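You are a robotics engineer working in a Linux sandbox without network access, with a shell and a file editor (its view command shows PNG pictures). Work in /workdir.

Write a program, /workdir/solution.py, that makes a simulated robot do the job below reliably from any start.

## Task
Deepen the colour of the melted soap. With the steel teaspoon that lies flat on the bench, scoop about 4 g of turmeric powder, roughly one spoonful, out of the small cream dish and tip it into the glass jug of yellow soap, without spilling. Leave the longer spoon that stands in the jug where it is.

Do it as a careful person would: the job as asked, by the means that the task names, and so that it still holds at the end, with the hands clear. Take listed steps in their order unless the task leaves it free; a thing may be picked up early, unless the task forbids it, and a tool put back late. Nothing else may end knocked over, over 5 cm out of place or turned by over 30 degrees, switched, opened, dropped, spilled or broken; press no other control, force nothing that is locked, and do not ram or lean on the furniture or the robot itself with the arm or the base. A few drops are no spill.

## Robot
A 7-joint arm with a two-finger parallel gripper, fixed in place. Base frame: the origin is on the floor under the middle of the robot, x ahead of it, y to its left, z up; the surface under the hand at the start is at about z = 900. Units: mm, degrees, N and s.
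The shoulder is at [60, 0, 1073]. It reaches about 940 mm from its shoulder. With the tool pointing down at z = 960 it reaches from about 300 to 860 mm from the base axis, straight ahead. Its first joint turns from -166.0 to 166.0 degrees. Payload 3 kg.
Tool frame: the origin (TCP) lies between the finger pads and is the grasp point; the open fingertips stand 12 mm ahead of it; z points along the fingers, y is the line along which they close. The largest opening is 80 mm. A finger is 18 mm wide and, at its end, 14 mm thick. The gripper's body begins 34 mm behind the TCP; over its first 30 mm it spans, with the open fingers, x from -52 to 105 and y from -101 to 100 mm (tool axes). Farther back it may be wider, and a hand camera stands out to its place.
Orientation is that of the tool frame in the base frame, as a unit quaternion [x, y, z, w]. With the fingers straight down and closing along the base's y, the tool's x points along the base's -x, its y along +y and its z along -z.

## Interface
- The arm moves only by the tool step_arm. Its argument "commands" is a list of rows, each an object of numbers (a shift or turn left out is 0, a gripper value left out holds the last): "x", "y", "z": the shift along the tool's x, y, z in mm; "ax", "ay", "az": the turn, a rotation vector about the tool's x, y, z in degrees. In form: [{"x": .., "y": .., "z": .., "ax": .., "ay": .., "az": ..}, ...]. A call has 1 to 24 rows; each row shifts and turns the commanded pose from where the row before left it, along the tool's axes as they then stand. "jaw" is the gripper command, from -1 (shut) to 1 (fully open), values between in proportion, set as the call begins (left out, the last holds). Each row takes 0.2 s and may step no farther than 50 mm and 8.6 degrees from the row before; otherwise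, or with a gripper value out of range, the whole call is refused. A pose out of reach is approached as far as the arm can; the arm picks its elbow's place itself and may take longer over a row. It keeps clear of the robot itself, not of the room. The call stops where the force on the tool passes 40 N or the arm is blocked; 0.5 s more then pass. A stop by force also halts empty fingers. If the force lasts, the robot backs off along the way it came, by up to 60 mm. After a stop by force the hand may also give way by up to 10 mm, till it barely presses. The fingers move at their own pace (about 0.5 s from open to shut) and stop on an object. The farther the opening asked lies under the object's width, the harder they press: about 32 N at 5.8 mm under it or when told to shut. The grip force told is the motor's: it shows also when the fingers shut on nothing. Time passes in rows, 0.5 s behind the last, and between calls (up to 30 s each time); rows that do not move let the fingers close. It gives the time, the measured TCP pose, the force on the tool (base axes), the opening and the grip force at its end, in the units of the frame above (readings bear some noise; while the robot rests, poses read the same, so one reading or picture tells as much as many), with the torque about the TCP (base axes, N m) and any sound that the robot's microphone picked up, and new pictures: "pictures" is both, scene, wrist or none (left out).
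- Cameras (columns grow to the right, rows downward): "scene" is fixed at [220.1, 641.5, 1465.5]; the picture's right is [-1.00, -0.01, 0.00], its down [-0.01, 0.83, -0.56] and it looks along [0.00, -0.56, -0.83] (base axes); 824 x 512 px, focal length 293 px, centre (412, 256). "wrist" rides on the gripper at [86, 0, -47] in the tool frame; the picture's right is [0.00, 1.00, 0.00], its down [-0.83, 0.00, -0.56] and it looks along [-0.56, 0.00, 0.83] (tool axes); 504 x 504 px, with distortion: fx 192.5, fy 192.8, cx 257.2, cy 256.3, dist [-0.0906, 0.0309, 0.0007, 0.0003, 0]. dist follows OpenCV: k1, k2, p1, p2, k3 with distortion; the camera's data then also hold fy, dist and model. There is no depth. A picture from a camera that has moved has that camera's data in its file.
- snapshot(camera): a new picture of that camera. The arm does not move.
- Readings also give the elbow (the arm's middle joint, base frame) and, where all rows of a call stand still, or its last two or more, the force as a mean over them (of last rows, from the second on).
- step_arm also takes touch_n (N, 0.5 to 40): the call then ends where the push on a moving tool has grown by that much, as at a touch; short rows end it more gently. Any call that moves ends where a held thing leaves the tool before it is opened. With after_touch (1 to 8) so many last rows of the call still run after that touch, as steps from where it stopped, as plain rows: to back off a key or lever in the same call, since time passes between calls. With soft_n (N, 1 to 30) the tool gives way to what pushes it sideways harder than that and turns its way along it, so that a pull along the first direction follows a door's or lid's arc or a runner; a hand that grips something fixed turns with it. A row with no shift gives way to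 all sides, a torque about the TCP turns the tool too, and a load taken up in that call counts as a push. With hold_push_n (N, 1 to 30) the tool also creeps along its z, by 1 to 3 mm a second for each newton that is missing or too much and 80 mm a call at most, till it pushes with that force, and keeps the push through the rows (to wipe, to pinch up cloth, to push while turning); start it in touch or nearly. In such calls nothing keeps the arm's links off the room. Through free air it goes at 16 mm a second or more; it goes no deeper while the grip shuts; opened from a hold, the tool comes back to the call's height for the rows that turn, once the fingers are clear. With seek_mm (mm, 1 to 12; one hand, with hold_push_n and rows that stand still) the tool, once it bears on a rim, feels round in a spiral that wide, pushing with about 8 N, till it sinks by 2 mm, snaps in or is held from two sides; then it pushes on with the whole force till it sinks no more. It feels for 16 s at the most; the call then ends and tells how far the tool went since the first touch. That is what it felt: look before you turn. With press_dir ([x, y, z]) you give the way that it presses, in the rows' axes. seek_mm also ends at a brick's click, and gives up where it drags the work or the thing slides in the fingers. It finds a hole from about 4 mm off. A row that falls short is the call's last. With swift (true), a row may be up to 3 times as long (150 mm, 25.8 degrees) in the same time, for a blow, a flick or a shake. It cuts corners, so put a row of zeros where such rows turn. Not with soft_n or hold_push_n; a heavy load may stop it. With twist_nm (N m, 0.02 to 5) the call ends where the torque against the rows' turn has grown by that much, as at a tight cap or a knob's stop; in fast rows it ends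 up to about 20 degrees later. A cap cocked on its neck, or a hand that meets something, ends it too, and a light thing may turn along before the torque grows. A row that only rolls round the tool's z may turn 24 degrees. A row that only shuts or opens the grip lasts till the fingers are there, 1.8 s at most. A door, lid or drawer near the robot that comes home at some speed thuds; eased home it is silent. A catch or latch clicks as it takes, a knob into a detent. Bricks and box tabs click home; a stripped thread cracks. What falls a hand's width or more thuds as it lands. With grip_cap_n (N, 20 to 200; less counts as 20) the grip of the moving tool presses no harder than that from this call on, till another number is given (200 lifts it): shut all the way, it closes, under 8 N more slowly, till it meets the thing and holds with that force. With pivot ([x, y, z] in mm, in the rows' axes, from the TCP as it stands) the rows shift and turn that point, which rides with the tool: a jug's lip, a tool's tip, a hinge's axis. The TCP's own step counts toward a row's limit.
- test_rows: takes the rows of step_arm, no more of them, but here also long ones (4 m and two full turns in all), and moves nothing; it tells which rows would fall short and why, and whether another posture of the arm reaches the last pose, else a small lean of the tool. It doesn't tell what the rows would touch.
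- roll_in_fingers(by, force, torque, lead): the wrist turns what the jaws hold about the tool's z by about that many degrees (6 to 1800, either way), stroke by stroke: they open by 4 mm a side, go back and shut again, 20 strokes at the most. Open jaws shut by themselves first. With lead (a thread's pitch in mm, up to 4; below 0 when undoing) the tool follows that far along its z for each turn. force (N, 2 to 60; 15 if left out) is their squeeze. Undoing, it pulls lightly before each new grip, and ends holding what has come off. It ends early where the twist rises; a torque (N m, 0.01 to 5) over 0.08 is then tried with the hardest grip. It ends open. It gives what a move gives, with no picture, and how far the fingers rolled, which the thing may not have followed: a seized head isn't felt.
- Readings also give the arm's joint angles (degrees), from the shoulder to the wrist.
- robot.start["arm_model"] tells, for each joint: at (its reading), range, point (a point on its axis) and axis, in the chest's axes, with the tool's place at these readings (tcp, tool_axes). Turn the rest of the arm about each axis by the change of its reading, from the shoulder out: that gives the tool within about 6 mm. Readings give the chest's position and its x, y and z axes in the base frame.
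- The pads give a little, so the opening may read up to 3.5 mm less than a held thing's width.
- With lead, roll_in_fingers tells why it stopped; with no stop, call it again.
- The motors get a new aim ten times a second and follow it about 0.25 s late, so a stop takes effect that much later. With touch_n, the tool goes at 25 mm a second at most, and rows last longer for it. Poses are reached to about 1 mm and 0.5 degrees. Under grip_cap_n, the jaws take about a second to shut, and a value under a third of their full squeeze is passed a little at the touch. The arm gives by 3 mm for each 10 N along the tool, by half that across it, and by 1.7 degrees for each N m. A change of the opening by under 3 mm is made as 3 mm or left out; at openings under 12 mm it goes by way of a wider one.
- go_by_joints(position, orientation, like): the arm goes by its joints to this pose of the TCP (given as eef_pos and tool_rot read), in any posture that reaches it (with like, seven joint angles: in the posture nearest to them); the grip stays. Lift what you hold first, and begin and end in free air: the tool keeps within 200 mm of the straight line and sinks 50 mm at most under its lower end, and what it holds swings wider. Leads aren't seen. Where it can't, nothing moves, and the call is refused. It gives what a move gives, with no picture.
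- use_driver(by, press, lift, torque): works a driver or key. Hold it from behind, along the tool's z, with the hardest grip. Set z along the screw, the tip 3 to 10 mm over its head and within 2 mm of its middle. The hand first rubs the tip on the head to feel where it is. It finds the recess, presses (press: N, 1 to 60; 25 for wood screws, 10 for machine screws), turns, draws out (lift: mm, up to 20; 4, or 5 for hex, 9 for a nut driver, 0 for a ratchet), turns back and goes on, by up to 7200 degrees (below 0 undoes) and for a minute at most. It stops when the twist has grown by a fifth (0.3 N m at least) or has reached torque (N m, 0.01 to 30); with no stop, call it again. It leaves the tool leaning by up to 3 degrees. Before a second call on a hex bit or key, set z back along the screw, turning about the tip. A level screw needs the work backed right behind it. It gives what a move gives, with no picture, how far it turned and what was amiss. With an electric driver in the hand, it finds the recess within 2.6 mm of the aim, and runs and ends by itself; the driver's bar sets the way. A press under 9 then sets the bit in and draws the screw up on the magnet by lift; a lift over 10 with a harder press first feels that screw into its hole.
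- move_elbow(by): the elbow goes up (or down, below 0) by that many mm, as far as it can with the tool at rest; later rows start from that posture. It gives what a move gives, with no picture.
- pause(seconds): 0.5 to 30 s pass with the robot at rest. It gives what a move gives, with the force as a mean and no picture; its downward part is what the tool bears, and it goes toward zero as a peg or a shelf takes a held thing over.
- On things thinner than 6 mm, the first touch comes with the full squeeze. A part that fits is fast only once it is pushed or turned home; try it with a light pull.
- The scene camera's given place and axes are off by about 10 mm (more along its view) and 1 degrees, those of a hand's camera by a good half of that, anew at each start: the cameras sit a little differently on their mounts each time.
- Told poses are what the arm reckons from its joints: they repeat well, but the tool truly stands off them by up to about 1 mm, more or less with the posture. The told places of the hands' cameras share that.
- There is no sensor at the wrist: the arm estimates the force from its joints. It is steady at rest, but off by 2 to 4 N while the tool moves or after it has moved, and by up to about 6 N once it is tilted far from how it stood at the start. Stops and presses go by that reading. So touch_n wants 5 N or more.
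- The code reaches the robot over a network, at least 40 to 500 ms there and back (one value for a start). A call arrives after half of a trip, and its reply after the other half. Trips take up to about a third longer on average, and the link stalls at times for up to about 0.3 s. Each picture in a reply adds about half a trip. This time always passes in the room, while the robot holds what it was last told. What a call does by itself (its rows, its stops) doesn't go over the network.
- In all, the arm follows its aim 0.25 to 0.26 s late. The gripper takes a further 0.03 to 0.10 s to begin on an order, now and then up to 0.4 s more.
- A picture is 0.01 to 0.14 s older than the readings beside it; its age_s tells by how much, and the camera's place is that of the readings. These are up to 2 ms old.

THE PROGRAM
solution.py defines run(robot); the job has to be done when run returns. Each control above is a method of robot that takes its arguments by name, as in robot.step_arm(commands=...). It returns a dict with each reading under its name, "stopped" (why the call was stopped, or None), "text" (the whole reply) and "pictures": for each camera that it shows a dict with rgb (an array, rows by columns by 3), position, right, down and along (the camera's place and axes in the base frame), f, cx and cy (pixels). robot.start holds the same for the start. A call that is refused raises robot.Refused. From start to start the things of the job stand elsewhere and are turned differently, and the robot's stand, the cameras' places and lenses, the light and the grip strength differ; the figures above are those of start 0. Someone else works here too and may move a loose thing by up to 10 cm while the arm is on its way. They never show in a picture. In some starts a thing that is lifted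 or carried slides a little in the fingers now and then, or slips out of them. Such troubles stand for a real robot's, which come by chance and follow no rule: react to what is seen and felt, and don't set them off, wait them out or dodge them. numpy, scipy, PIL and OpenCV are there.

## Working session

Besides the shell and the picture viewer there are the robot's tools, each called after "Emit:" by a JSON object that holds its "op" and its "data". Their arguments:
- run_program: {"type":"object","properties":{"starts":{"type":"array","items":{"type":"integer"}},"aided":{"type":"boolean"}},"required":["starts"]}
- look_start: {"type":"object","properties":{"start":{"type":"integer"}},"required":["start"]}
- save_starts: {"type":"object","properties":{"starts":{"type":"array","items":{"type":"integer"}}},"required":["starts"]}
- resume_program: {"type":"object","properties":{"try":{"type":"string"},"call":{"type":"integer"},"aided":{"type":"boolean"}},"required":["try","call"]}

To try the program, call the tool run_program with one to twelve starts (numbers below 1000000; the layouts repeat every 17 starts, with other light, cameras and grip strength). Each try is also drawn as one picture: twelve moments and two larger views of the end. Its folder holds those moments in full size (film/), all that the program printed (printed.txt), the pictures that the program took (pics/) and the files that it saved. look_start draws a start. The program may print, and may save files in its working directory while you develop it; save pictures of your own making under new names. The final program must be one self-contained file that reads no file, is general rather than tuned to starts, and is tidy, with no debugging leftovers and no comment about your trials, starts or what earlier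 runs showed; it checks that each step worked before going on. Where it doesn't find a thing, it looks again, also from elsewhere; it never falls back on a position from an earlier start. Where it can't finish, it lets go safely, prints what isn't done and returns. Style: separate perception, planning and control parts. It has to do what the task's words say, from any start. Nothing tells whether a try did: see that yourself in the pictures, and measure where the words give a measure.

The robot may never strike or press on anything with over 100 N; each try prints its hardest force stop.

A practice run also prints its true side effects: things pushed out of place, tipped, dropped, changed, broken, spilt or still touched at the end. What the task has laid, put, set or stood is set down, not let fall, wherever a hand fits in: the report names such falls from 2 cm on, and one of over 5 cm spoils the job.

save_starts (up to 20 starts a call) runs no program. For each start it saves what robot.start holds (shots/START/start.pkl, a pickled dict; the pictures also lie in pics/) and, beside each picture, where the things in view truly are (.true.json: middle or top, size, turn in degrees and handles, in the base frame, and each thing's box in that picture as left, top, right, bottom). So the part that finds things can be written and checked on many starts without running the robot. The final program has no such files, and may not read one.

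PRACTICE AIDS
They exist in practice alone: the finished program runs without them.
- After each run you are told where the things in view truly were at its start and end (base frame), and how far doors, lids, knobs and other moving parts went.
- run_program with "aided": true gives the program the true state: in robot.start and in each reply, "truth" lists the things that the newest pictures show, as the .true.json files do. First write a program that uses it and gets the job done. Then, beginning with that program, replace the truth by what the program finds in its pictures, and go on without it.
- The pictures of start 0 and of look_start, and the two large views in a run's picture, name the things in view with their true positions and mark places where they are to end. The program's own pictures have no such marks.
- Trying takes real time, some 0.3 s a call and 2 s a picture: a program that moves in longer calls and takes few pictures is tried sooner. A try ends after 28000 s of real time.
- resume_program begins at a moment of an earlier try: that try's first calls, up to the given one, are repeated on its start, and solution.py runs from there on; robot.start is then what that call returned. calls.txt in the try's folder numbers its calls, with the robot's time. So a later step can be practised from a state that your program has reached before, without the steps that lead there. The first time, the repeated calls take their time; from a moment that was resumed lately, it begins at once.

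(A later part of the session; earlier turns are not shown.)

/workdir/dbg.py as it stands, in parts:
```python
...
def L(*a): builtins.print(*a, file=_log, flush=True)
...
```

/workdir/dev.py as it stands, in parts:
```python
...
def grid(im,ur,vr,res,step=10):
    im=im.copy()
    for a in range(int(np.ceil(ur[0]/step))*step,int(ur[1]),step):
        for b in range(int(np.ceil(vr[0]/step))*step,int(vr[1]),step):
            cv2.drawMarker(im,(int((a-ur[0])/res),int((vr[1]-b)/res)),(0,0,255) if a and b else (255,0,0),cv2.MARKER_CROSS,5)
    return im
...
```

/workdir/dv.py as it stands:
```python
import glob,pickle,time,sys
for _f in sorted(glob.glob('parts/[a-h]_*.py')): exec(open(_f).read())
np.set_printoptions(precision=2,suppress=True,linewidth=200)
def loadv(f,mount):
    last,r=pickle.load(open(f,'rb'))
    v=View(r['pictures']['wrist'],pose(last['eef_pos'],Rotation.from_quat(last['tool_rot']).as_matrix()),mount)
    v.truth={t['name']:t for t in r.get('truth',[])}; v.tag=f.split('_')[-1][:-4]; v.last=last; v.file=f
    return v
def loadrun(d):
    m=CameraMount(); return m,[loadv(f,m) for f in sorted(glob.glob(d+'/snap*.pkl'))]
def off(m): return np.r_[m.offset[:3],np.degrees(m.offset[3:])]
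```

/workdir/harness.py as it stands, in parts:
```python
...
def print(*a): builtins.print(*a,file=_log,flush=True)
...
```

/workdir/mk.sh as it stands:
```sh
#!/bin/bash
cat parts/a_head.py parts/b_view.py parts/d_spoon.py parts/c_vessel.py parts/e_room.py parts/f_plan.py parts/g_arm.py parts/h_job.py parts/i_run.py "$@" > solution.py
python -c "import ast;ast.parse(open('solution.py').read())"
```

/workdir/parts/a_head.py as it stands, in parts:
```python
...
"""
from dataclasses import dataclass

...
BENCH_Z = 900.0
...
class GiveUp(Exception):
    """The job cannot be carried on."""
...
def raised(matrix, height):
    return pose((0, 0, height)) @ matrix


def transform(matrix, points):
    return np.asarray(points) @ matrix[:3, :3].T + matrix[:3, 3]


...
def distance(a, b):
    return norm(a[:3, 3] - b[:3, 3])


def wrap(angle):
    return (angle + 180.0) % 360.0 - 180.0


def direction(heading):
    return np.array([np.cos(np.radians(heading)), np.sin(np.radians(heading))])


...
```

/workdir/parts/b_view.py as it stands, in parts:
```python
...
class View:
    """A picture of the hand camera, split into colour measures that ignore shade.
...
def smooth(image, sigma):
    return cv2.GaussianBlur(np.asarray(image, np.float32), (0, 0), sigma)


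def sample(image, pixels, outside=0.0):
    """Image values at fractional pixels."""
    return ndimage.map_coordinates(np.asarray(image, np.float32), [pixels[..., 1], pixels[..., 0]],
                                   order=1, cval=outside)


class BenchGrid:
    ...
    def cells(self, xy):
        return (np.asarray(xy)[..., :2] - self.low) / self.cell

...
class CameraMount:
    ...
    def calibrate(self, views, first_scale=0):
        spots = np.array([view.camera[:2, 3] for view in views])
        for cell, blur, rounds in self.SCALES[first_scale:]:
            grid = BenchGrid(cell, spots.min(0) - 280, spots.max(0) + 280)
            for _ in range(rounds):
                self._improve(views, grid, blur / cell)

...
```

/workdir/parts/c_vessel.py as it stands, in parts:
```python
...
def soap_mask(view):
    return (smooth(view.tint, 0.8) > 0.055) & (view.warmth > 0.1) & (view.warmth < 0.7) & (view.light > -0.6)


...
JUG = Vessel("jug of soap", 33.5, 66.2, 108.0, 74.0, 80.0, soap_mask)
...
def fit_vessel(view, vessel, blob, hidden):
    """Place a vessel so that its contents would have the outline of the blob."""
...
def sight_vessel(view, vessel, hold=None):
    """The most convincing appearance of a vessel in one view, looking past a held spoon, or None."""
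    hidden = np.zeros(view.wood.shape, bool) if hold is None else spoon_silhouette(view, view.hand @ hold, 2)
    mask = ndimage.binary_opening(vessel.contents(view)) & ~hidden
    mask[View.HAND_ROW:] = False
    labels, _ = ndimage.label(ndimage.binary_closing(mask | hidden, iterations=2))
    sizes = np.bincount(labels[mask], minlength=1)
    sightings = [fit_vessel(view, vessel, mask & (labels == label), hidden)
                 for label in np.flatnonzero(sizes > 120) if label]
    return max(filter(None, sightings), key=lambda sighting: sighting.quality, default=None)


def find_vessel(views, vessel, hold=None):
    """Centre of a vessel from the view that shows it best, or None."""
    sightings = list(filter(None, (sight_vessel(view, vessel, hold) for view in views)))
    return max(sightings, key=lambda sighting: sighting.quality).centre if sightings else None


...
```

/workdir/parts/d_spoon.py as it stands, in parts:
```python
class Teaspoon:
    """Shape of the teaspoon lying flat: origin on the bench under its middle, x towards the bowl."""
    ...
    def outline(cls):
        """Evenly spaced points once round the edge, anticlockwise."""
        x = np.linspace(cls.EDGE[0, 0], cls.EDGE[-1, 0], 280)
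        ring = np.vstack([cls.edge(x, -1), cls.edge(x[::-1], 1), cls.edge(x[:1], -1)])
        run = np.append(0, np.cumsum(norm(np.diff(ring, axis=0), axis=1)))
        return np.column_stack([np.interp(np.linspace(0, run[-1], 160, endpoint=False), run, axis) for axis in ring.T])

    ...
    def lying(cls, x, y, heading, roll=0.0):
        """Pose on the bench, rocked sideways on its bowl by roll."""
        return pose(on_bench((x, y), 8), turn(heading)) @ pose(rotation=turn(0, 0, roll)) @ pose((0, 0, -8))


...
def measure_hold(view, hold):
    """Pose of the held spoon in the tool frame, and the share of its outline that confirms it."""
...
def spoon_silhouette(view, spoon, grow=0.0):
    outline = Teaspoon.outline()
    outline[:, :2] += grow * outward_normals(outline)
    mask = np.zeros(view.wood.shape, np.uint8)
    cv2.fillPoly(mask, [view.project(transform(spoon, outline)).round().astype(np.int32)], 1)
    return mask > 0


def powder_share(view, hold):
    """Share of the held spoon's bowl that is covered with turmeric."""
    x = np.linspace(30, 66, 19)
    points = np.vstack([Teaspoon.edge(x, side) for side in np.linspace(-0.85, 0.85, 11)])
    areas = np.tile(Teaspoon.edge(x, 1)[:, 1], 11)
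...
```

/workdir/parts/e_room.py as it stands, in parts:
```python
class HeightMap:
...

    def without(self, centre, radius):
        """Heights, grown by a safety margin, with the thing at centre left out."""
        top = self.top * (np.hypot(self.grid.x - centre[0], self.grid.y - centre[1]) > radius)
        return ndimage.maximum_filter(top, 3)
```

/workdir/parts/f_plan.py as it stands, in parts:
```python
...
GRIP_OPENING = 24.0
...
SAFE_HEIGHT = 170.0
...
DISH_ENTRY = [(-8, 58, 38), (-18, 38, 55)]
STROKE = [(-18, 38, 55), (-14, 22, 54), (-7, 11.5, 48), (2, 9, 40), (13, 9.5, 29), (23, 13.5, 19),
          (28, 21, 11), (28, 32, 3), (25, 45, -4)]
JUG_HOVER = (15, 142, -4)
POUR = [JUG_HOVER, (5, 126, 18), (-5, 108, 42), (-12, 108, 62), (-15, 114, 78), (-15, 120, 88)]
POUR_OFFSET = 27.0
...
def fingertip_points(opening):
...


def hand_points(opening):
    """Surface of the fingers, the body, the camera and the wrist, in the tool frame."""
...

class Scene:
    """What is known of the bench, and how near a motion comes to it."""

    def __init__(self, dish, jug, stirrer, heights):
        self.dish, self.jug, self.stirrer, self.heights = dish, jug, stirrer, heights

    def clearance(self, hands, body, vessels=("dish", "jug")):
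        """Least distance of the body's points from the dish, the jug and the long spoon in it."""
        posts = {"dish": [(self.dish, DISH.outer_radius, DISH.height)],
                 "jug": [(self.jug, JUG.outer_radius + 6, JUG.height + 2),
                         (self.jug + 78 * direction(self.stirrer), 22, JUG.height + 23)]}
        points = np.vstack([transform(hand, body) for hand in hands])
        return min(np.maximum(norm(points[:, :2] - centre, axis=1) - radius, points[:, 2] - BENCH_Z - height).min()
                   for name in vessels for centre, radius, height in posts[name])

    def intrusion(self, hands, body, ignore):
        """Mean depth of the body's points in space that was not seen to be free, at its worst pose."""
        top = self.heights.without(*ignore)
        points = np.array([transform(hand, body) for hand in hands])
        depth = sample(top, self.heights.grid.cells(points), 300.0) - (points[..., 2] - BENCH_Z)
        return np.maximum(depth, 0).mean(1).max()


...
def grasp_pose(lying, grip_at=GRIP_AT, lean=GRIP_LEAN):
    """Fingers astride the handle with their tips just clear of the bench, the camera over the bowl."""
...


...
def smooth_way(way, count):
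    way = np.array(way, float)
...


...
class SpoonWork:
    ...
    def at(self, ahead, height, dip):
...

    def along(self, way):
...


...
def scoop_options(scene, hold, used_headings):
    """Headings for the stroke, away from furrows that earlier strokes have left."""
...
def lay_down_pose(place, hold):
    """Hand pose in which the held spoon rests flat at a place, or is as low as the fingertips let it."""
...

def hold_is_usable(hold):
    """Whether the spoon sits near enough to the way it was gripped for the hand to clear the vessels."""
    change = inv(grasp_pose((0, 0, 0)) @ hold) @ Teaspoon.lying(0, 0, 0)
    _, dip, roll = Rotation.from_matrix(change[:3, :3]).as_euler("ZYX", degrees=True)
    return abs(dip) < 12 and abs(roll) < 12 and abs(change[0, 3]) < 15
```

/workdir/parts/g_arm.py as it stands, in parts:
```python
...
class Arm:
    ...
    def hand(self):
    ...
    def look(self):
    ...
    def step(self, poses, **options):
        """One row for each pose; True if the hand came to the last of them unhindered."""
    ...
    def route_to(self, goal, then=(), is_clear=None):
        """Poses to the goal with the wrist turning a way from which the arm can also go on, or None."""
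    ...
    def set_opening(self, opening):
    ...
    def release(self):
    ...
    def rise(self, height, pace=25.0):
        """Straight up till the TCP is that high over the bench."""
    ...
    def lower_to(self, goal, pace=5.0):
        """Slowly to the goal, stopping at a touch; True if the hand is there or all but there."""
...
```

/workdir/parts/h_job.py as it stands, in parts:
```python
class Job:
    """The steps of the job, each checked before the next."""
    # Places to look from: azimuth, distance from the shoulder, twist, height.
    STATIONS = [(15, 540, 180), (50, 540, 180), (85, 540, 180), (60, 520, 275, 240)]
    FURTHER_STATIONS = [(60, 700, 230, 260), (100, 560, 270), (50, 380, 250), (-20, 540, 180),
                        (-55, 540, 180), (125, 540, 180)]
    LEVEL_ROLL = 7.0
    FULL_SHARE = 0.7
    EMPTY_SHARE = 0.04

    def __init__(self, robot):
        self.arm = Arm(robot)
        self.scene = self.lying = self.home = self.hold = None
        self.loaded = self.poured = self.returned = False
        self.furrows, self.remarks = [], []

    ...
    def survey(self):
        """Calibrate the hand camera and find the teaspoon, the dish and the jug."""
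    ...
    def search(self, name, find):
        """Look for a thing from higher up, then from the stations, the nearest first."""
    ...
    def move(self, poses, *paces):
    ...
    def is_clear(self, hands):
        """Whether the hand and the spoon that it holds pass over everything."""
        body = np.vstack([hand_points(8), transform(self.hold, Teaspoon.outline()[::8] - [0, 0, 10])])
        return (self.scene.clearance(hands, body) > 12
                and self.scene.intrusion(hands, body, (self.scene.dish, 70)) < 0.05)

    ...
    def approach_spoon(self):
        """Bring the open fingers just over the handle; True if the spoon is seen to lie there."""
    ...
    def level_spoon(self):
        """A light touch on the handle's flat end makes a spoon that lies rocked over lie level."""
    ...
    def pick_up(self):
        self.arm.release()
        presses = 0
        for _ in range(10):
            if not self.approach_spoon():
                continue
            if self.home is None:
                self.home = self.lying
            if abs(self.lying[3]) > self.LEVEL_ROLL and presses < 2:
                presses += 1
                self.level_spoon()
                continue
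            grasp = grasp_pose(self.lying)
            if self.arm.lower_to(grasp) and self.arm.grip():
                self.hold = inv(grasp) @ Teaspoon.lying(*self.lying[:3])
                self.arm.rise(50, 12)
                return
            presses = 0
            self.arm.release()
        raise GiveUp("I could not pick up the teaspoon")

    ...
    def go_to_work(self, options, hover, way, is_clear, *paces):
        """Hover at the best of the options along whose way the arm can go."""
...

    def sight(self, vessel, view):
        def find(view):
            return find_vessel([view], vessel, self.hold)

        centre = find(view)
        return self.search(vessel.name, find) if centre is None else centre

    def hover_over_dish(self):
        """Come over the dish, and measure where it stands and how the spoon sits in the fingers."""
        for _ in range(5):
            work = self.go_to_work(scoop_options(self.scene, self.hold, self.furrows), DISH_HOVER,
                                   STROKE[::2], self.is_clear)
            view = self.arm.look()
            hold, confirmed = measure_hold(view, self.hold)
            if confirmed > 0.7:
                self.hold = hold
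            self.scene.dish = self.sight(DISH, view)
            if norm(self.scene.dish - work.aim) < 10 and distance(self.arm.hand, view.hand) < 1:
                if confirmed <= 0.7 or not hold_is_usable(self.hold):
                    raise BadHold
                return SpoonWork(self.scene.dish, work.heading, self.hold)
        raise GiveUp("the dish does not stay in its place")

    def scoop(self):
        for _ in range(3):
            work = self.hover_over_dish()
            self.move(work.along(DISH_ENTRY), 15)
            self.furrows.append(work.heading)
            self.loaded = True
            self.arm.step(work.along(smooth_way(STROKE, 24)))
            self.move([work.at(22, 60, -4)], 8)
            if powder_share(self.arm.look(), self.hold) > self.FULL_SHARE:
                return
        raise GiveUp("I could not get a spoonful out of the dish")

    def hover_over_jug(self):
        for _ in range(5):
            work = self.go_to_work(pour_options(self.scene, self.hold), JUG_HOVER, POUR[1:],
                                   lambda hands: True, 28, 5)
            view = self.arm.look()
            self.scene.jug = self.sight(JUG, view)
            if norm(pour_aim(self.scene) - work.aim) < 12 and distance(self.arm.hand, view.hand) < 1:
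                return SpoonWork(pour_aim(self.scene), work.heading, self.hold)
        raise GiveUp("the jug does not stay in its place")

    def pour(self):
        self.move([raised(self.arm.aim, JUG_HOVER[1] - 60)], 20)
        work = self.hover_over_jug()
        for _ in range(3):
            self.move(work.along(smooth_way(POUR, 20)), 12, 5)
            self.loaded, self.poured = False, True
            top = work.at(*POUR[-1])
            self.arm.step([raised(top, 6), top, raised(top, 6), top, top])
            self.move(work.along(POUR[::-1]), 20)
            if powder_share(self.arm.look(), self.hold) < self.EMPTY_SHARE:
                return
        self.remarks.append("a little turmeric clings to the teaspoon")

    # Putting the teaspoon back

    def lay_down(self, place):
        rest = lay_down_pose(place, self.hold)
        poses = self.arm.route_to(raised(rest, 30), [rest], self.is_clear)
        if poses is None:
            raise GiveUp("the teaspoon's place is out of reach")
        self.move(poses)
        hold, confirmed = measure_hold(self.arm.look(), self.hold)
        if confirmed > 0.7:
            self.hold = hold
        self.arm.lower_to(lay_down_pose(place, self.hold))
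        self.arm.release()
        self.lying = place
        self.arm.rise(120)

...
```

View /workdir/v/a.png

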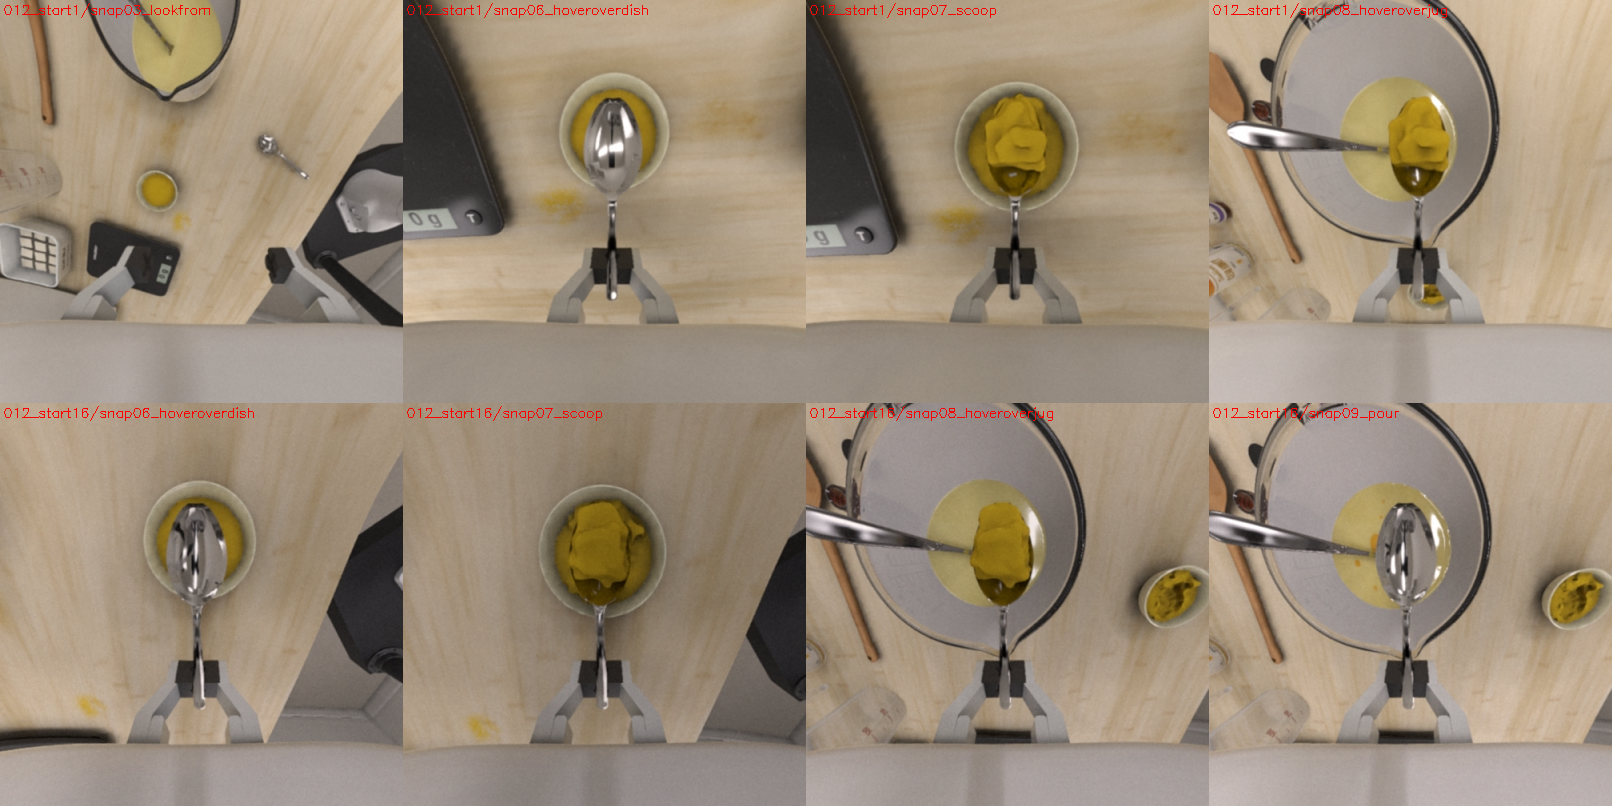

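```bash
cd /workdir && python - <<'E'
p='parts/c_vessel.py'; s=open(p).read()
i=s.index('    labels, _ = ndimage.label(ndimage.binary_closing(mask | hidden'); j=s.index('    return max(filter(None, sightings)')
s=s[:i]+'''    sightings = []
    for bridge in (1, 9):
        labels, _ = ndimage.label(ndimage.binary_dilation(mask | hidden, iterations=bridge))
        sizes = np.bincount(labels[mask], minlength=1)
        sightings += [fit_vessel(view, vessel, mask & (labels == label), hidden)
                      for label in np.flatnonzero(sizes > 120)]
'''+s[j:]
open(p,'w').write(s)
E
sed -i "s#for _f in sorted(glob.glob('parts/\[a-h\]_\*.py'))#for _f in sorted(glob.glob('parts/[a-h]_*.py'))#" dv.py
cat >> dv.py <<'E'
def calib(d):
    m,V=loadrun(d); m.calibrate([v for v in V if v.tag in('lookfrom','survey','jug','dish','spoon')][:6]+[v for v in V if v.tag=='approachspoon'][:2]); return m,V
HOLD=inv(grasp_pose((0,0,0)))@Teaspoon.lying(0,0,0)
E
cat > t9.py <<'E'
exec(open('dv.py').read())
for d in sys.argv[1:]:
    m,V=calib(d)
    for v in V:
        if v.tag in('hoveroverjug','pour'):
            g=sight_vessel(v,JUG,HOLD); print(d,v.file[-24:],g)
E
python t9.py runs/012_start1 runs/012_start16
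cat > e2.py <<'E'

def run(robot):
    job = Job(robot); arm = job.arm
    job.survey()
    job.LEVEL_ROLL = 99
    for roll in (22, -22, 12, -12, 35, -35, 5):
        try:
            job.pick_up()
            place = job.home
            rest = Teaspoon.lying(*place[:3], roll) @ inv(job.hold)
            low = transform(rest, fingertip_points(14))[:, 2].min()
            rest = raised(rest, max(BENCH_Z + 1.3 - low, 0.3))
            job.move([raised(rest, 25)]); arm.lower_to(rest); arm.holding = False; arm.set_opening(14); arm.rise(60); arm.release()
        except Dropped: pass
        while not job.approach_spoon(): pass
        L('ROLL', roll, 'est', job.lying[3], 'true', _truth['teaspoon']['tilt'])
        job.level_spoon()
        while not job.approach_spoon(): pass
        L('LEVELLED est', job.lying[3], 'true', _truth['teaspoon']['tilt'])
E
./mk.sh dbg.py e2.py
```

```text
runs/012_start1 /snap08_hoveroverjug.pkl None
runs/012_start1 /snap10_hoveroverjug.pkl None
runs/012_start1 /snap12_hoveroverjug.pkl None
runs/012_start1 /snap14_hoveroverjug.pkl None
runs/012_start1 /snap16_hoveroverjug.pkl None
runs/012_start16 /snap08_hoveroverjug.pkl Sighting(centre=array([578.6 , 505.95]), misfit=np.float64(0.4048975134683731), coverage=np.float32(0.9305556))
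runs/012_start16 _start16/snap09_pour.pkl Sighting(centre=array([578.34, 506.29]), misfit=np.float64(0.6384285623963137), coverage=np.float32(0.90758365))
```

Emit:
{"op": "run_program", "data": {"starts": [26,28], "aided": true}}

```text
start 26: the program ran to its end; ended at 334 s after 227 calls; force stops 0; side effects: none; picture: runs/013_start26/film.png
truly, at the start (base frame, mm): teaspoon middle [57.0, 576.0, 907.0], turned -132.0 degrees; small dish middle [406.0, 329.0, 916.0], turned -85.0 degrees; glass measuring jug middle [558.0, 461.0, 954.0], turned 152.0 degrees; stirring spoon middle [567.0, 496.0, 965.0], turned -147.0 degrees; kitchen scale tare button middle [208.0, 675.0, 919.0], slid to -0.0 (shut 0.0, open 2.0)
truly, at the end (base frame, mm): teaspoon middle [57.0, 576.0, 907.0], turned -132.0 degrees; small dish middle [406.0, 329.0, 916.0], turned -85.0 degrees; glass measuring jug middle [558.0, 461.0, 954.0], turned 152.0 degrees; kitchen scale tare button middle [208.0, 675.0, 919.0], slid to -0.0 (shut 0.0, open 2.0); kitchen scale middle [230.0, 774.0, 909.0], turned -45.0 degrees; microwave start button middle [86.0, 934.0, 946.0], slid to -0.0 (shut 0.0, open 2.0); microwave time dial middle [64.0, 943.0, 1046.0], turned to 0.0 degrees (shut 0.0, open 330.0); microwave stop button middle [55.0, 965.0, 946.0], slid to -0.0 (shut 0.0, open 2.0); cube of soap base middle [365.0, 899.0, 916.0], turned -45.0 degrees; cube of soap base middle [342.0, 920.0, 916.0], turned -39.0 degrees; cube of soap base middle [319.0, 944.0, 916.0], turned -47.0 degrees; cube of soap base middle [297.0, 965.0, 916.0], turned -37.0 degrees
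truly, parts that move: kitchen scale tare button slides from 0 (shut) to 2 (open) mm: -0 at the start, -0 to -0 on the way, -0 at the end; spray button slides from 0 (shut) to 6 (open) mm: -0 at the start, -0 to -0 on the way, -0 at the end; microwave time dial turns from 0 (shut) to 330 (open) degrees: 0 at the start, 0 to 0 on the way, 0 at the end; microwave start button slides from 0 (shut) to 2 (open) mm: -0 at the start, -0 to -0 on the way, -0 at the end; microwave stop button slides from 0 (shut) to 2 (open) mm: -0 at the start, -0 to -0 on the way, -0 at the end

start 28: the program ran to its end; ended at 282 s after 235 calls; force stops 1, the hardest at 40 N; side effects: none; picture: runs/013_start28/film.png
truly, at the start (base frame, mm): teaspoon middle [172.0, 556.0, 907.0], turned 177.0 degrees; small dish middle [175.0, 376.0, 916.0], turned 77.0 degrees; glass measuring jug middle [558.0, 461.0, 954.0], turned 152.0 degrees; kitchen scale tare button middle [208.0, 675.0, 919.0], slid to -0.0 (shut 0.0, open 2.0); kitchen scale middle [230.0, 774.0, 909.0], turned -45.0 degrees; stirring spoon middle [567.0, 496.0, 965.0], turned -147.0 degrees
truly, at the end (base frame, mm): teaspoon middle [172.0, 556.0, 907.0], turned 176.0 degrees; small dish middle [175.0, 376.0, 916.0], turned 77.0 degrees; glass measuring jug middle [558.0, 461.0, 954.0], turned 152.0 degrees; kitchen scale tare button middle [208.0, 675.0, 919.0], slid to -0.0 (shut 0.0, open 2.0); kitchen scale middle [229.0, 774.0, 909.0], turned -45.0 degrees; stirring spoon middle [567.0, 496.0, 965.0], turned -147.0 degrees; microwave start button middle [86.0, 934.0, 946.0], slid to -0.0 (shut 0.0, open 2.0); microwave time dial middle [64.0, 943.0, 1046.0], turned to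 0.0 degrees (shut 0.0, open 330.0); melting jug middle [516.0, 842.0, 972.0], turned -15.0 degrees; microwave stop button middle [55.0, 965.0, 946.0], slid to -0.0 (shut 0.0, open 2.0)
truly, parts that move: kitchen scale tare button slides from 0 (shut) to 2 (open) mm: -0 at the start, -0 to -0 on the way, -0 at the end; spray button slides from 0 (shut) to 6 (open) mm: -0 at the start, -0 to -0 on the way, -0 at the end; microwave time dial turns from 0 (shut) to 330 (open) degrees: 0 at the start, 0 to 0 on the way, 0 at the end; microwave start button slides from 0 (shut) to 2 (open) mm: -0 at the start, -0 to -0 on the way, -0 at the end; microwave stop button slides from 0 (shut) to 2 (open) mm: -0 at the start, -0 to -0 on the way, -0 at the end
```

```bash
cd /workdir && for s in 26 28; do grep -E 'ROLL|LEVELLED|SHORT|RAISED|grip' runs/013_start$s/log.txt | sed -E 's/([0-9]\.[0-9])[0-9]+/\1/g' | cut -c1-150 | paste -sd'|' | sed 's/|grip/\ngrip/g'; echo; done
cat > t10.py <<'E'
exec(open('dv.py').read())
m,V=calib('runs/012_start1'); v=V[8]
hid=spoon_silhouette(v,v.hand@HOLD,2); mask=ndimage.binary_opening(soap_mask(v))&~hid
im=np.clip(v.rgb[:,:,::-1],0,255).astype(np.uint8); im2=im.copy(); im2[mask]=(255,0,0); im2[hid]//=2
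cv2.imwrite('v/a.png',np.hstack([im,im2,cv2.cvtColor(np.clip(v.tint*1000+60,0,255).astype(np.uint8),8)])[:400])
E
python t10.py
```

```text
grip True 6.6|   SHORT t31.9 n5 [ 72.6 595.6 950. ] err [ 0.1 -0.2 -0.7] o 0.0 F [0.1, -0.6, -1.7] stopped in row 5: the held thing left the tool; the commanded pos|pick_up RAISED Dropped()|ROLL 22 est 3.2 true 5|   SHORT t45.1 n9 [ 98.5 626.6 912. ] err [ 0.1 -0.   3.3] o 0.0 F [-1.6, -1.3, 1.3] stopped in row 9: the force on the tool changed by as much as was|LEVELLED est -2.4 true 0
grip True 6.6|ROLL -22 est -1.7 true 0|   SHORT t93.1 n9 [ 90.6 625.5 912. ] err [-0.1  0.2  3.4] o 0.0 F [-1.8, -0.6, 1.8] stopped in row 9: the force on the tool changed by as much as was|LEVELLED est -1.3 true 0
grip True 6.6|ROLL 12 est 15.5 true 18|LEVELLED est -1.9 true 0
grip True 6.6|ROLL -12 est -15.6 true 13|LEVELLED est -2.3 true 0
grip True 6.6|   SHORT t213.6 n8 [ 69.7 598.2 924.5] err [0.1 0.7 2.5] o 6.6 F [0.1, -2.6, -0.8] stopped in row 8: the force on the tool changed by as much as was a|ROLL 35 est 3.0 true 5|LEVELLED est -2.1 true 0
grip True 6.6|   SHORT t260.2 n7 [ 75.6 592.9 924.5] err [ 0.9 -0.  15.6] o 0.0 F [1.1, -1.7, -0.9] stopped in row 3: the held thing left the tool; the commanded po|ROLL -35 est -14.4 true 13|LEVELLED est -2.3 true 0
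grip True 6.6|ROLL 5 est 1.4 true 5|LEVELLED est -1.4 true 0

grip True 6.3|ROLL 22 est -15.2 true 13|LEVELLED est -2.4 true 0
grip True 6.3|ROLL -22 est 14.1 true 18|   SHORT t83.8 n9 [229.7 555.9 912. ] err [-0.1  0.3  3.1] o 0.0 F [1.1, -0.4, 1.9] stopped in row 9: the force on the tool changed by as much as was |LEVELLED est -1.9 true 0
grip True 6.3|ROLL 12 est -2.2 true 0|LEVELLED est -2.4 true 0
grip True 6.3|ROLL -12 est -15.1 true 13|LEVELLED est -2.3 true 0
grip True 6.3|   SHORT t180.3 n8 [196.3 559.2 924.5] err [ 0.2  0.2 19.7] o 6.3 F [-1.5, 0.2, 4.1] stopped in row 5: the force on the tool changed by as much as was|ROLL 35 est 14.7 true 18|LEVELLED est 2.7 true 5
grip True 6.5|   SHORT t219.7 n8 [195.8 551.3 924.5] err [0.9 0.6 1.6] o 6.5 F [1.1, -5.3, -0.3] stopped in row 8: the force on the tool passed its limit at 40 N (t|ROLL -35 est 14.4 true 18|LEVELLED est -2.1 true 0
grip True 6.5|ROLL 5 est -2.1 true 0|LEVELLED est -2.4 true 0
```

View /workdir/v/a.png

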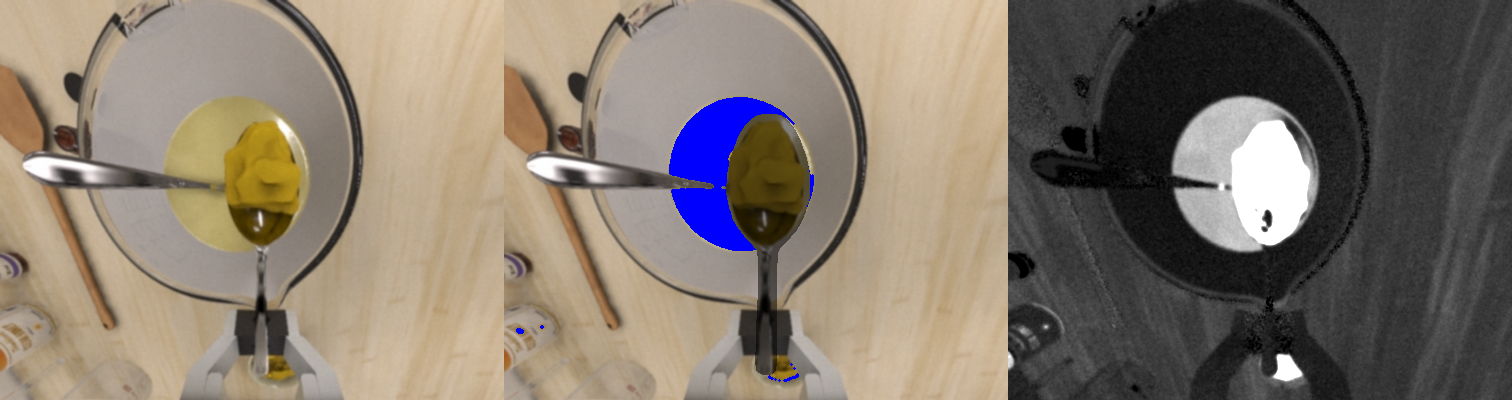

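```bash
cd /workdir && grep -o 'the held thing left.*' runs/013_start26/log.txt | head -1; python - <<'E'
p='parts/c_vessel.py'; s=open(p).read()
s=s.replace('''    return (smooth(view.tint, 0.8) > 0.055) & (view.warmth > 0.1) & (view.warmth < 0.7) & (view.light > -0.6)''',
'''    pale_yellow = (smooth(view.tint, 0.8) > 0.055) & (view.warmth > 0.1) & (view.light > -0.6)
    return pale_yellow & ~ndimage.binary_dilation(view.warmth > 0.7, iterations=3)''')
s=s.replace('''    hidden = np.zeros(view.wood.shape, bool) if hold is None else spoon_silhouette(view, view.hand @ hold, 2)
    mask = ndimage.binary_opening(vessel.contents(view)) & ~hidden
    mask[View.HAND_ROW:] = False
''','''    hidden = np.zeros(view.wood.shape, bool) if hold is None else spoon_silhouette(view, view.hand @ hold, 2)
    mask = ndimage.binary_opening(vessel.contents(view)) & ~hidden
    mask[View.HAND_ROW:] = hidden[View.FINGER_ROW:] = False
''')
open(p,'w').write(s)

p='parts/f_plan.py'; s=open(p).read()
s=s.replace('JUG_HOVER = (15, 142, -4)','LOAD_CHECK = (22, 60, -4)\nTIP_BACK = [(0, 55, 25), (-8, 44, 55), (-12, 44, 82)]\nJUG_HOVER = (15, 152, -4)')
s=s.replace('POUR = [JUG_HOVER, (5, 126, 18),','POUR = [JUG_HOVER, (5, 128, 18),')
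s=s.replace('''class Scene:''','''def body_with_spoon(hold):
    return np.vstack([hand_points(8), transform(hold, Teaspoon.outline()[::8] * [1, 1, 0])])


class Scene:''')
s=s.replace('''def hold_is_usable(hold):''','''def free_place(scene, home, hold):
    """The spoon's home, or the nearest place to it that the dish and the jug leave free."""
    body = np.vstack([body_with_spoon(hold), hand_points(GRIP_OPENING)])
    for radius in (0, 15, 30, 45, 70, 100):
        for angle in range(0, 360, 30):
            place = home + np.append(radius * direction(angle), [0, 0])
            under = transform(Teaspoon.lying(*place[:3]), Teaspoon.outline()[::8])
            if scene.clearance([lay_down_pose(place, hold)], body) > 1 and (radius == 0 or scene.heights.is_bare(under)):
                return place
    return home


def hold_is_usable(hold):''')
open(p,'w').write(s)

p='parts/e_room.py'; s=open(p).read()
s=s.replace('''    def without(self''','''    def is_bare(self, points):
        return sample(ndimage.binary_closing(self.bench, iterations=2), self.grid.cells(points)).min() > 0.9

    def without(self''')
open(p,'w').write(s)

p='parts/h_job.py'; s=open(p).read()
s=s.replace('''        body = np.vstack([hand_points(8), transform(self.hold, Teaspoon.outline()[::8] - [0, 0, 10])])
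''','''        body = body_with_spoon(self.hold)
''')
s=s.replace('LEVEL_ROLL = 7.0','LEVEL_ROLL = 8.0')
s=s.replace('''        self.loaded = self.poured = self.returned = False''','''        self.touched = self.loaded = self.poured = self.returned = False''')
s=s.replace('''            if self.home is None:
                self.home = self.lying
            if abs(self.lying[3]) > self.LEVEL_ROLL and presses < 2:
                presses += 1
''','''            if not self.touched:
                self.home = self.lying
            if abs(self.lying[3]) > self.LEVEL_ROLL and presses < 2:
                presses += 1
''')
s=s.replace('''                self.hold = inv(grasp) @ Teaspoon.lying(*self.lying[:3])
''','''                self.hold, self.touched = inv(grasp) @ Teaspoon.lying(*self.lying[:3]), True
''')
i=s.index('    def sight(self'); j=s.index('    def hover_over_dish')
s=s[:i]+'''    def sight(self, vessel, view):
        """Centre of a vessel under the hand, if need be from higher up or by a search."""
        def find(view):
            return find_vessel([view], vessel, self.hold)

        centre = find(view)
        if centre is None:
            hover = self.arm.aim.copy()
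            self.move([raised(hover, 70)], 20)
            centre = find(self.arm.look())
            if centre is None:
                return self.search(vessel.name, find)
            if norm(centre - transform(hover @ self.hold, Teaspoon.BOWL)[:2]) < 45:
                self.move([hover], 20)
        return centre

'''+s[j:]
s=s.replace('distance(self.arm.hand, view.hand) < 1','distance(self.arm.hand, view.hand) < 5')
i=s.index('    def scoop(self'); j=s.index('    def hover_over_jug')
s=s[:i]+'''    def scoop(self):
        for _ in range(3):
            work = self.hover_over_dish()
            self.move(work.along(DISH_ENTRY), 15)
            self.furrows.append(work.heading)
            self.loaded = True
            finished = self.arm.step(work.along(smooth_way(STROKE, 24)))
            if not finished:
                self.move([raised(self.arm.aim, 35)], 5)
            self.move([work.at(*LOAD_CHECK)], 8)
            if finished and powder_share(self.arm.look(), self.hold) > self.FULL_SHARE:
                return
            self.tip_out(work, TIP_BACK + [LOAD_CHECK])
        raise GiveUp("I could not get a spoonful out of the dish")

    def tip_out(self, work, way):
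        """Tip the spoon along a way, shake it gently at its steepest and level it again."""
        self.move(work.along(smooth_way(way, 20)), 12, 5)
        self.loaded = False
        steepest = work.at(*way[-1])
        self.arm.step([raised(steepest, 6), steepest, raised(steepest, 6), steepest, steepest])
        self.move(work.along(way[::-1]), 20)

'''+s[j:]
s=s.replace('self.tip_out(work, TIP_BACK + [LOAD_CHECK])','self.tip_out(work, TIP_BACK)')
i=s.index('    def pour(self'); j=s.index('    # Putting the teaspoon back')
s=s[:i]+'''    def pour(self):
        self.move([raised(self.arm.aim, JUG_HOVER[1] - LOAD_CHECK[1])], 20)
        work = self.hover_over_jug()
        self.poured = True
        for _ in range(3):
            self.tip_out(work, POUR)
            if powder_share(self.arm.look(), self.hold) < self.EMPTY_SHARE:
                return
        self.remarks.append("a little turmeric clings to the teaspoon")

'''+s[j:]
i=s.index('    def lay_down(self')
s=s[:i]+'''    def lay_down(self):
        self.home = free_place(self.scene, self.home, self.hold)
        rest = lay_down_pose(self.home, self.hold)
        poses = self.arm.route_to(raised(rest, 30), [rest], self.is_clear)
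        if poses is None:
            raise GiveUp("the teaspoon's place is out of reach")
        self.move(poses)
        hold, confirmed = measure_hold(self.arm.look(), self.hold)
        if confirmed > 0.7:
            self.hold = hold
        self.arm.lower_to(lay_down_pose(self.home, self.hold))
        self.arm.release()
        self.arm.rise(120)

    def spoon_is_home(self):
        self.lying = self.search("teaspoon", find_spoon)
        return norm(self.lying[:2] - self.home[:2]) < 25 and abs(wrap(self.lying[2] - self.home[2])) < 15

    # The whole job

    def use_spoon(self):
        """Pick the spoon up, do what is still to do with it and lay it down."""
        self.pick_up()
        if not self.poured:
            try:
                self.scoop()
                self.pour()
            except BadHold:
                pass
        self.lay_down()

    def carry_out(self):
        self.survey()
        for _ in range(8):
            try:
                self.use_spoon()
            except Dropped:
                if self.loaded:
                    self.remarks.append("the teaspoon slipped while it was full, so turmeric may be spilt")
                self.loaded = False
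            if self.spoon_is_home() and self.poured:
                self.returned = True
                return
        raise GiveUp("the teaspoon does not stay in the fingers")

    def withdraw(self):
        """Leave things safe: turmeric back in the dish, the spoon on the bench, the hand clear."""
        failures = (GiveUp, Dropped, self.arm.robot.Refused)
        with suppress(*failures):
            if self.arm.holding and self.loaded:
                options = scoop_options(self.scene, self.hold, [])
                self.tip_out(self.go_to_work(options, LOAD_CHECK, TIP_BACK, None, 28, 5), TIP_BACK)
        with suppress(*failures):
            if self.arm.holding:
                self.lay_down()
        with suppress(*failures):
            if self.arm.holding:
                self.arm.lower_to(raised(self.arm.aim, BENCH_Z + 15 - self.arm.aim[2, 3]))
                self.arm.release()
        with suppress(*failures):
            self.arm.rise(SAFE_HEIGHT + 50)

'''
open(p,'w').write(s)
p='parts/f_plan.py'; s=open(p).read()
s=s.replace('TIP_BACK = [(0, 55, 25),','TIP_BACK = [LOAD_CHECK, (5, 55, 25),'); open(p,'w').write(s)
p='parts/a_head.py'; s=open(p).read()
s=s.replace('from dataclasses','from contextlib import suppress\nfrom dataclasses'); open(p,'w').write(s)
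E
python t9.py runs/012_start1 | cut -c1-170 | head -2; ./mk.sh dbg.py
cat > rep.py <<'E'
import sys,re,glob
for d in sorted(glob.glob(f'runs/{sys.argv[1]}_start*'),key=lambda d:int(d.split('start')[1])):
    s=int(d.split('start')[1]); out=[]
    for l in open(d+'/log.txt'):
        l=l.strip(); l=re.sub(r'\s+',' ',l).replace('[ ','[')
        if l.startswith('SHORT'): out.append(l[:150] if 'changed by as much' not in l else 'touch '+re.search(r'err \[.*?\]',l).group(0))
        elif 'RAISED' in l: out.append(l[:70])
        elif l.startswith('approach_spoon'): out.append('A'+(('+%.0f'%float(l.split(']')[0].split()[-1])) if 'True' in l else '-'))
        elif l.startswith('grip'): out.append('g'+l.split()[2])
        elif l.startswith('go_to_work'): out.append('tw'+l.split()[2])
        elif l.startswith('measure_hold'): out.append(l[17:].replace('ypr ',''))
        elif l.startswith('powder_share'): out.append('p'+l.split()[1])
        elif l.startswith(('level','search','spoon_is')): out.append(l.split()[0][:6]+('!' if 'False' in l else ''))
        elif l.startswith('survey'): out.append('agr'+l.split()[-1]+' st'+l.split('stir ')[1].split()[0])
        elif l.startswith('#'): out.append(l)
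    print(f'{s}(L{s%17})',' '.join(out))
E
```

```text
the held thing left the tool; the commanded pose is now the measured one , -280.0] chest position: [-0.1, 0.0, 1073.0] chest axes: [[1.0, 0.0, 0.0], [0.0, 1.0, 0.0], [0.0, 0.0, 1.0]] stopped in row 5: the held thing left the tool; the commanded pose is now the measured one
runs/012_start1 /snap08_hoveroverjug.pkl Sighting(centre=array([542.58, 399.85]), misfit=np.float64(0.34620081689579335), coverage=np.float32(0.96493584))
runs/012_start1 /snap10_hoveroverjug.pkl Sighting(centre=array([541.93, 399.5 ]), misfit=np.float64(0.3527323819358122), coverage=np.float32(0.96890575))
```

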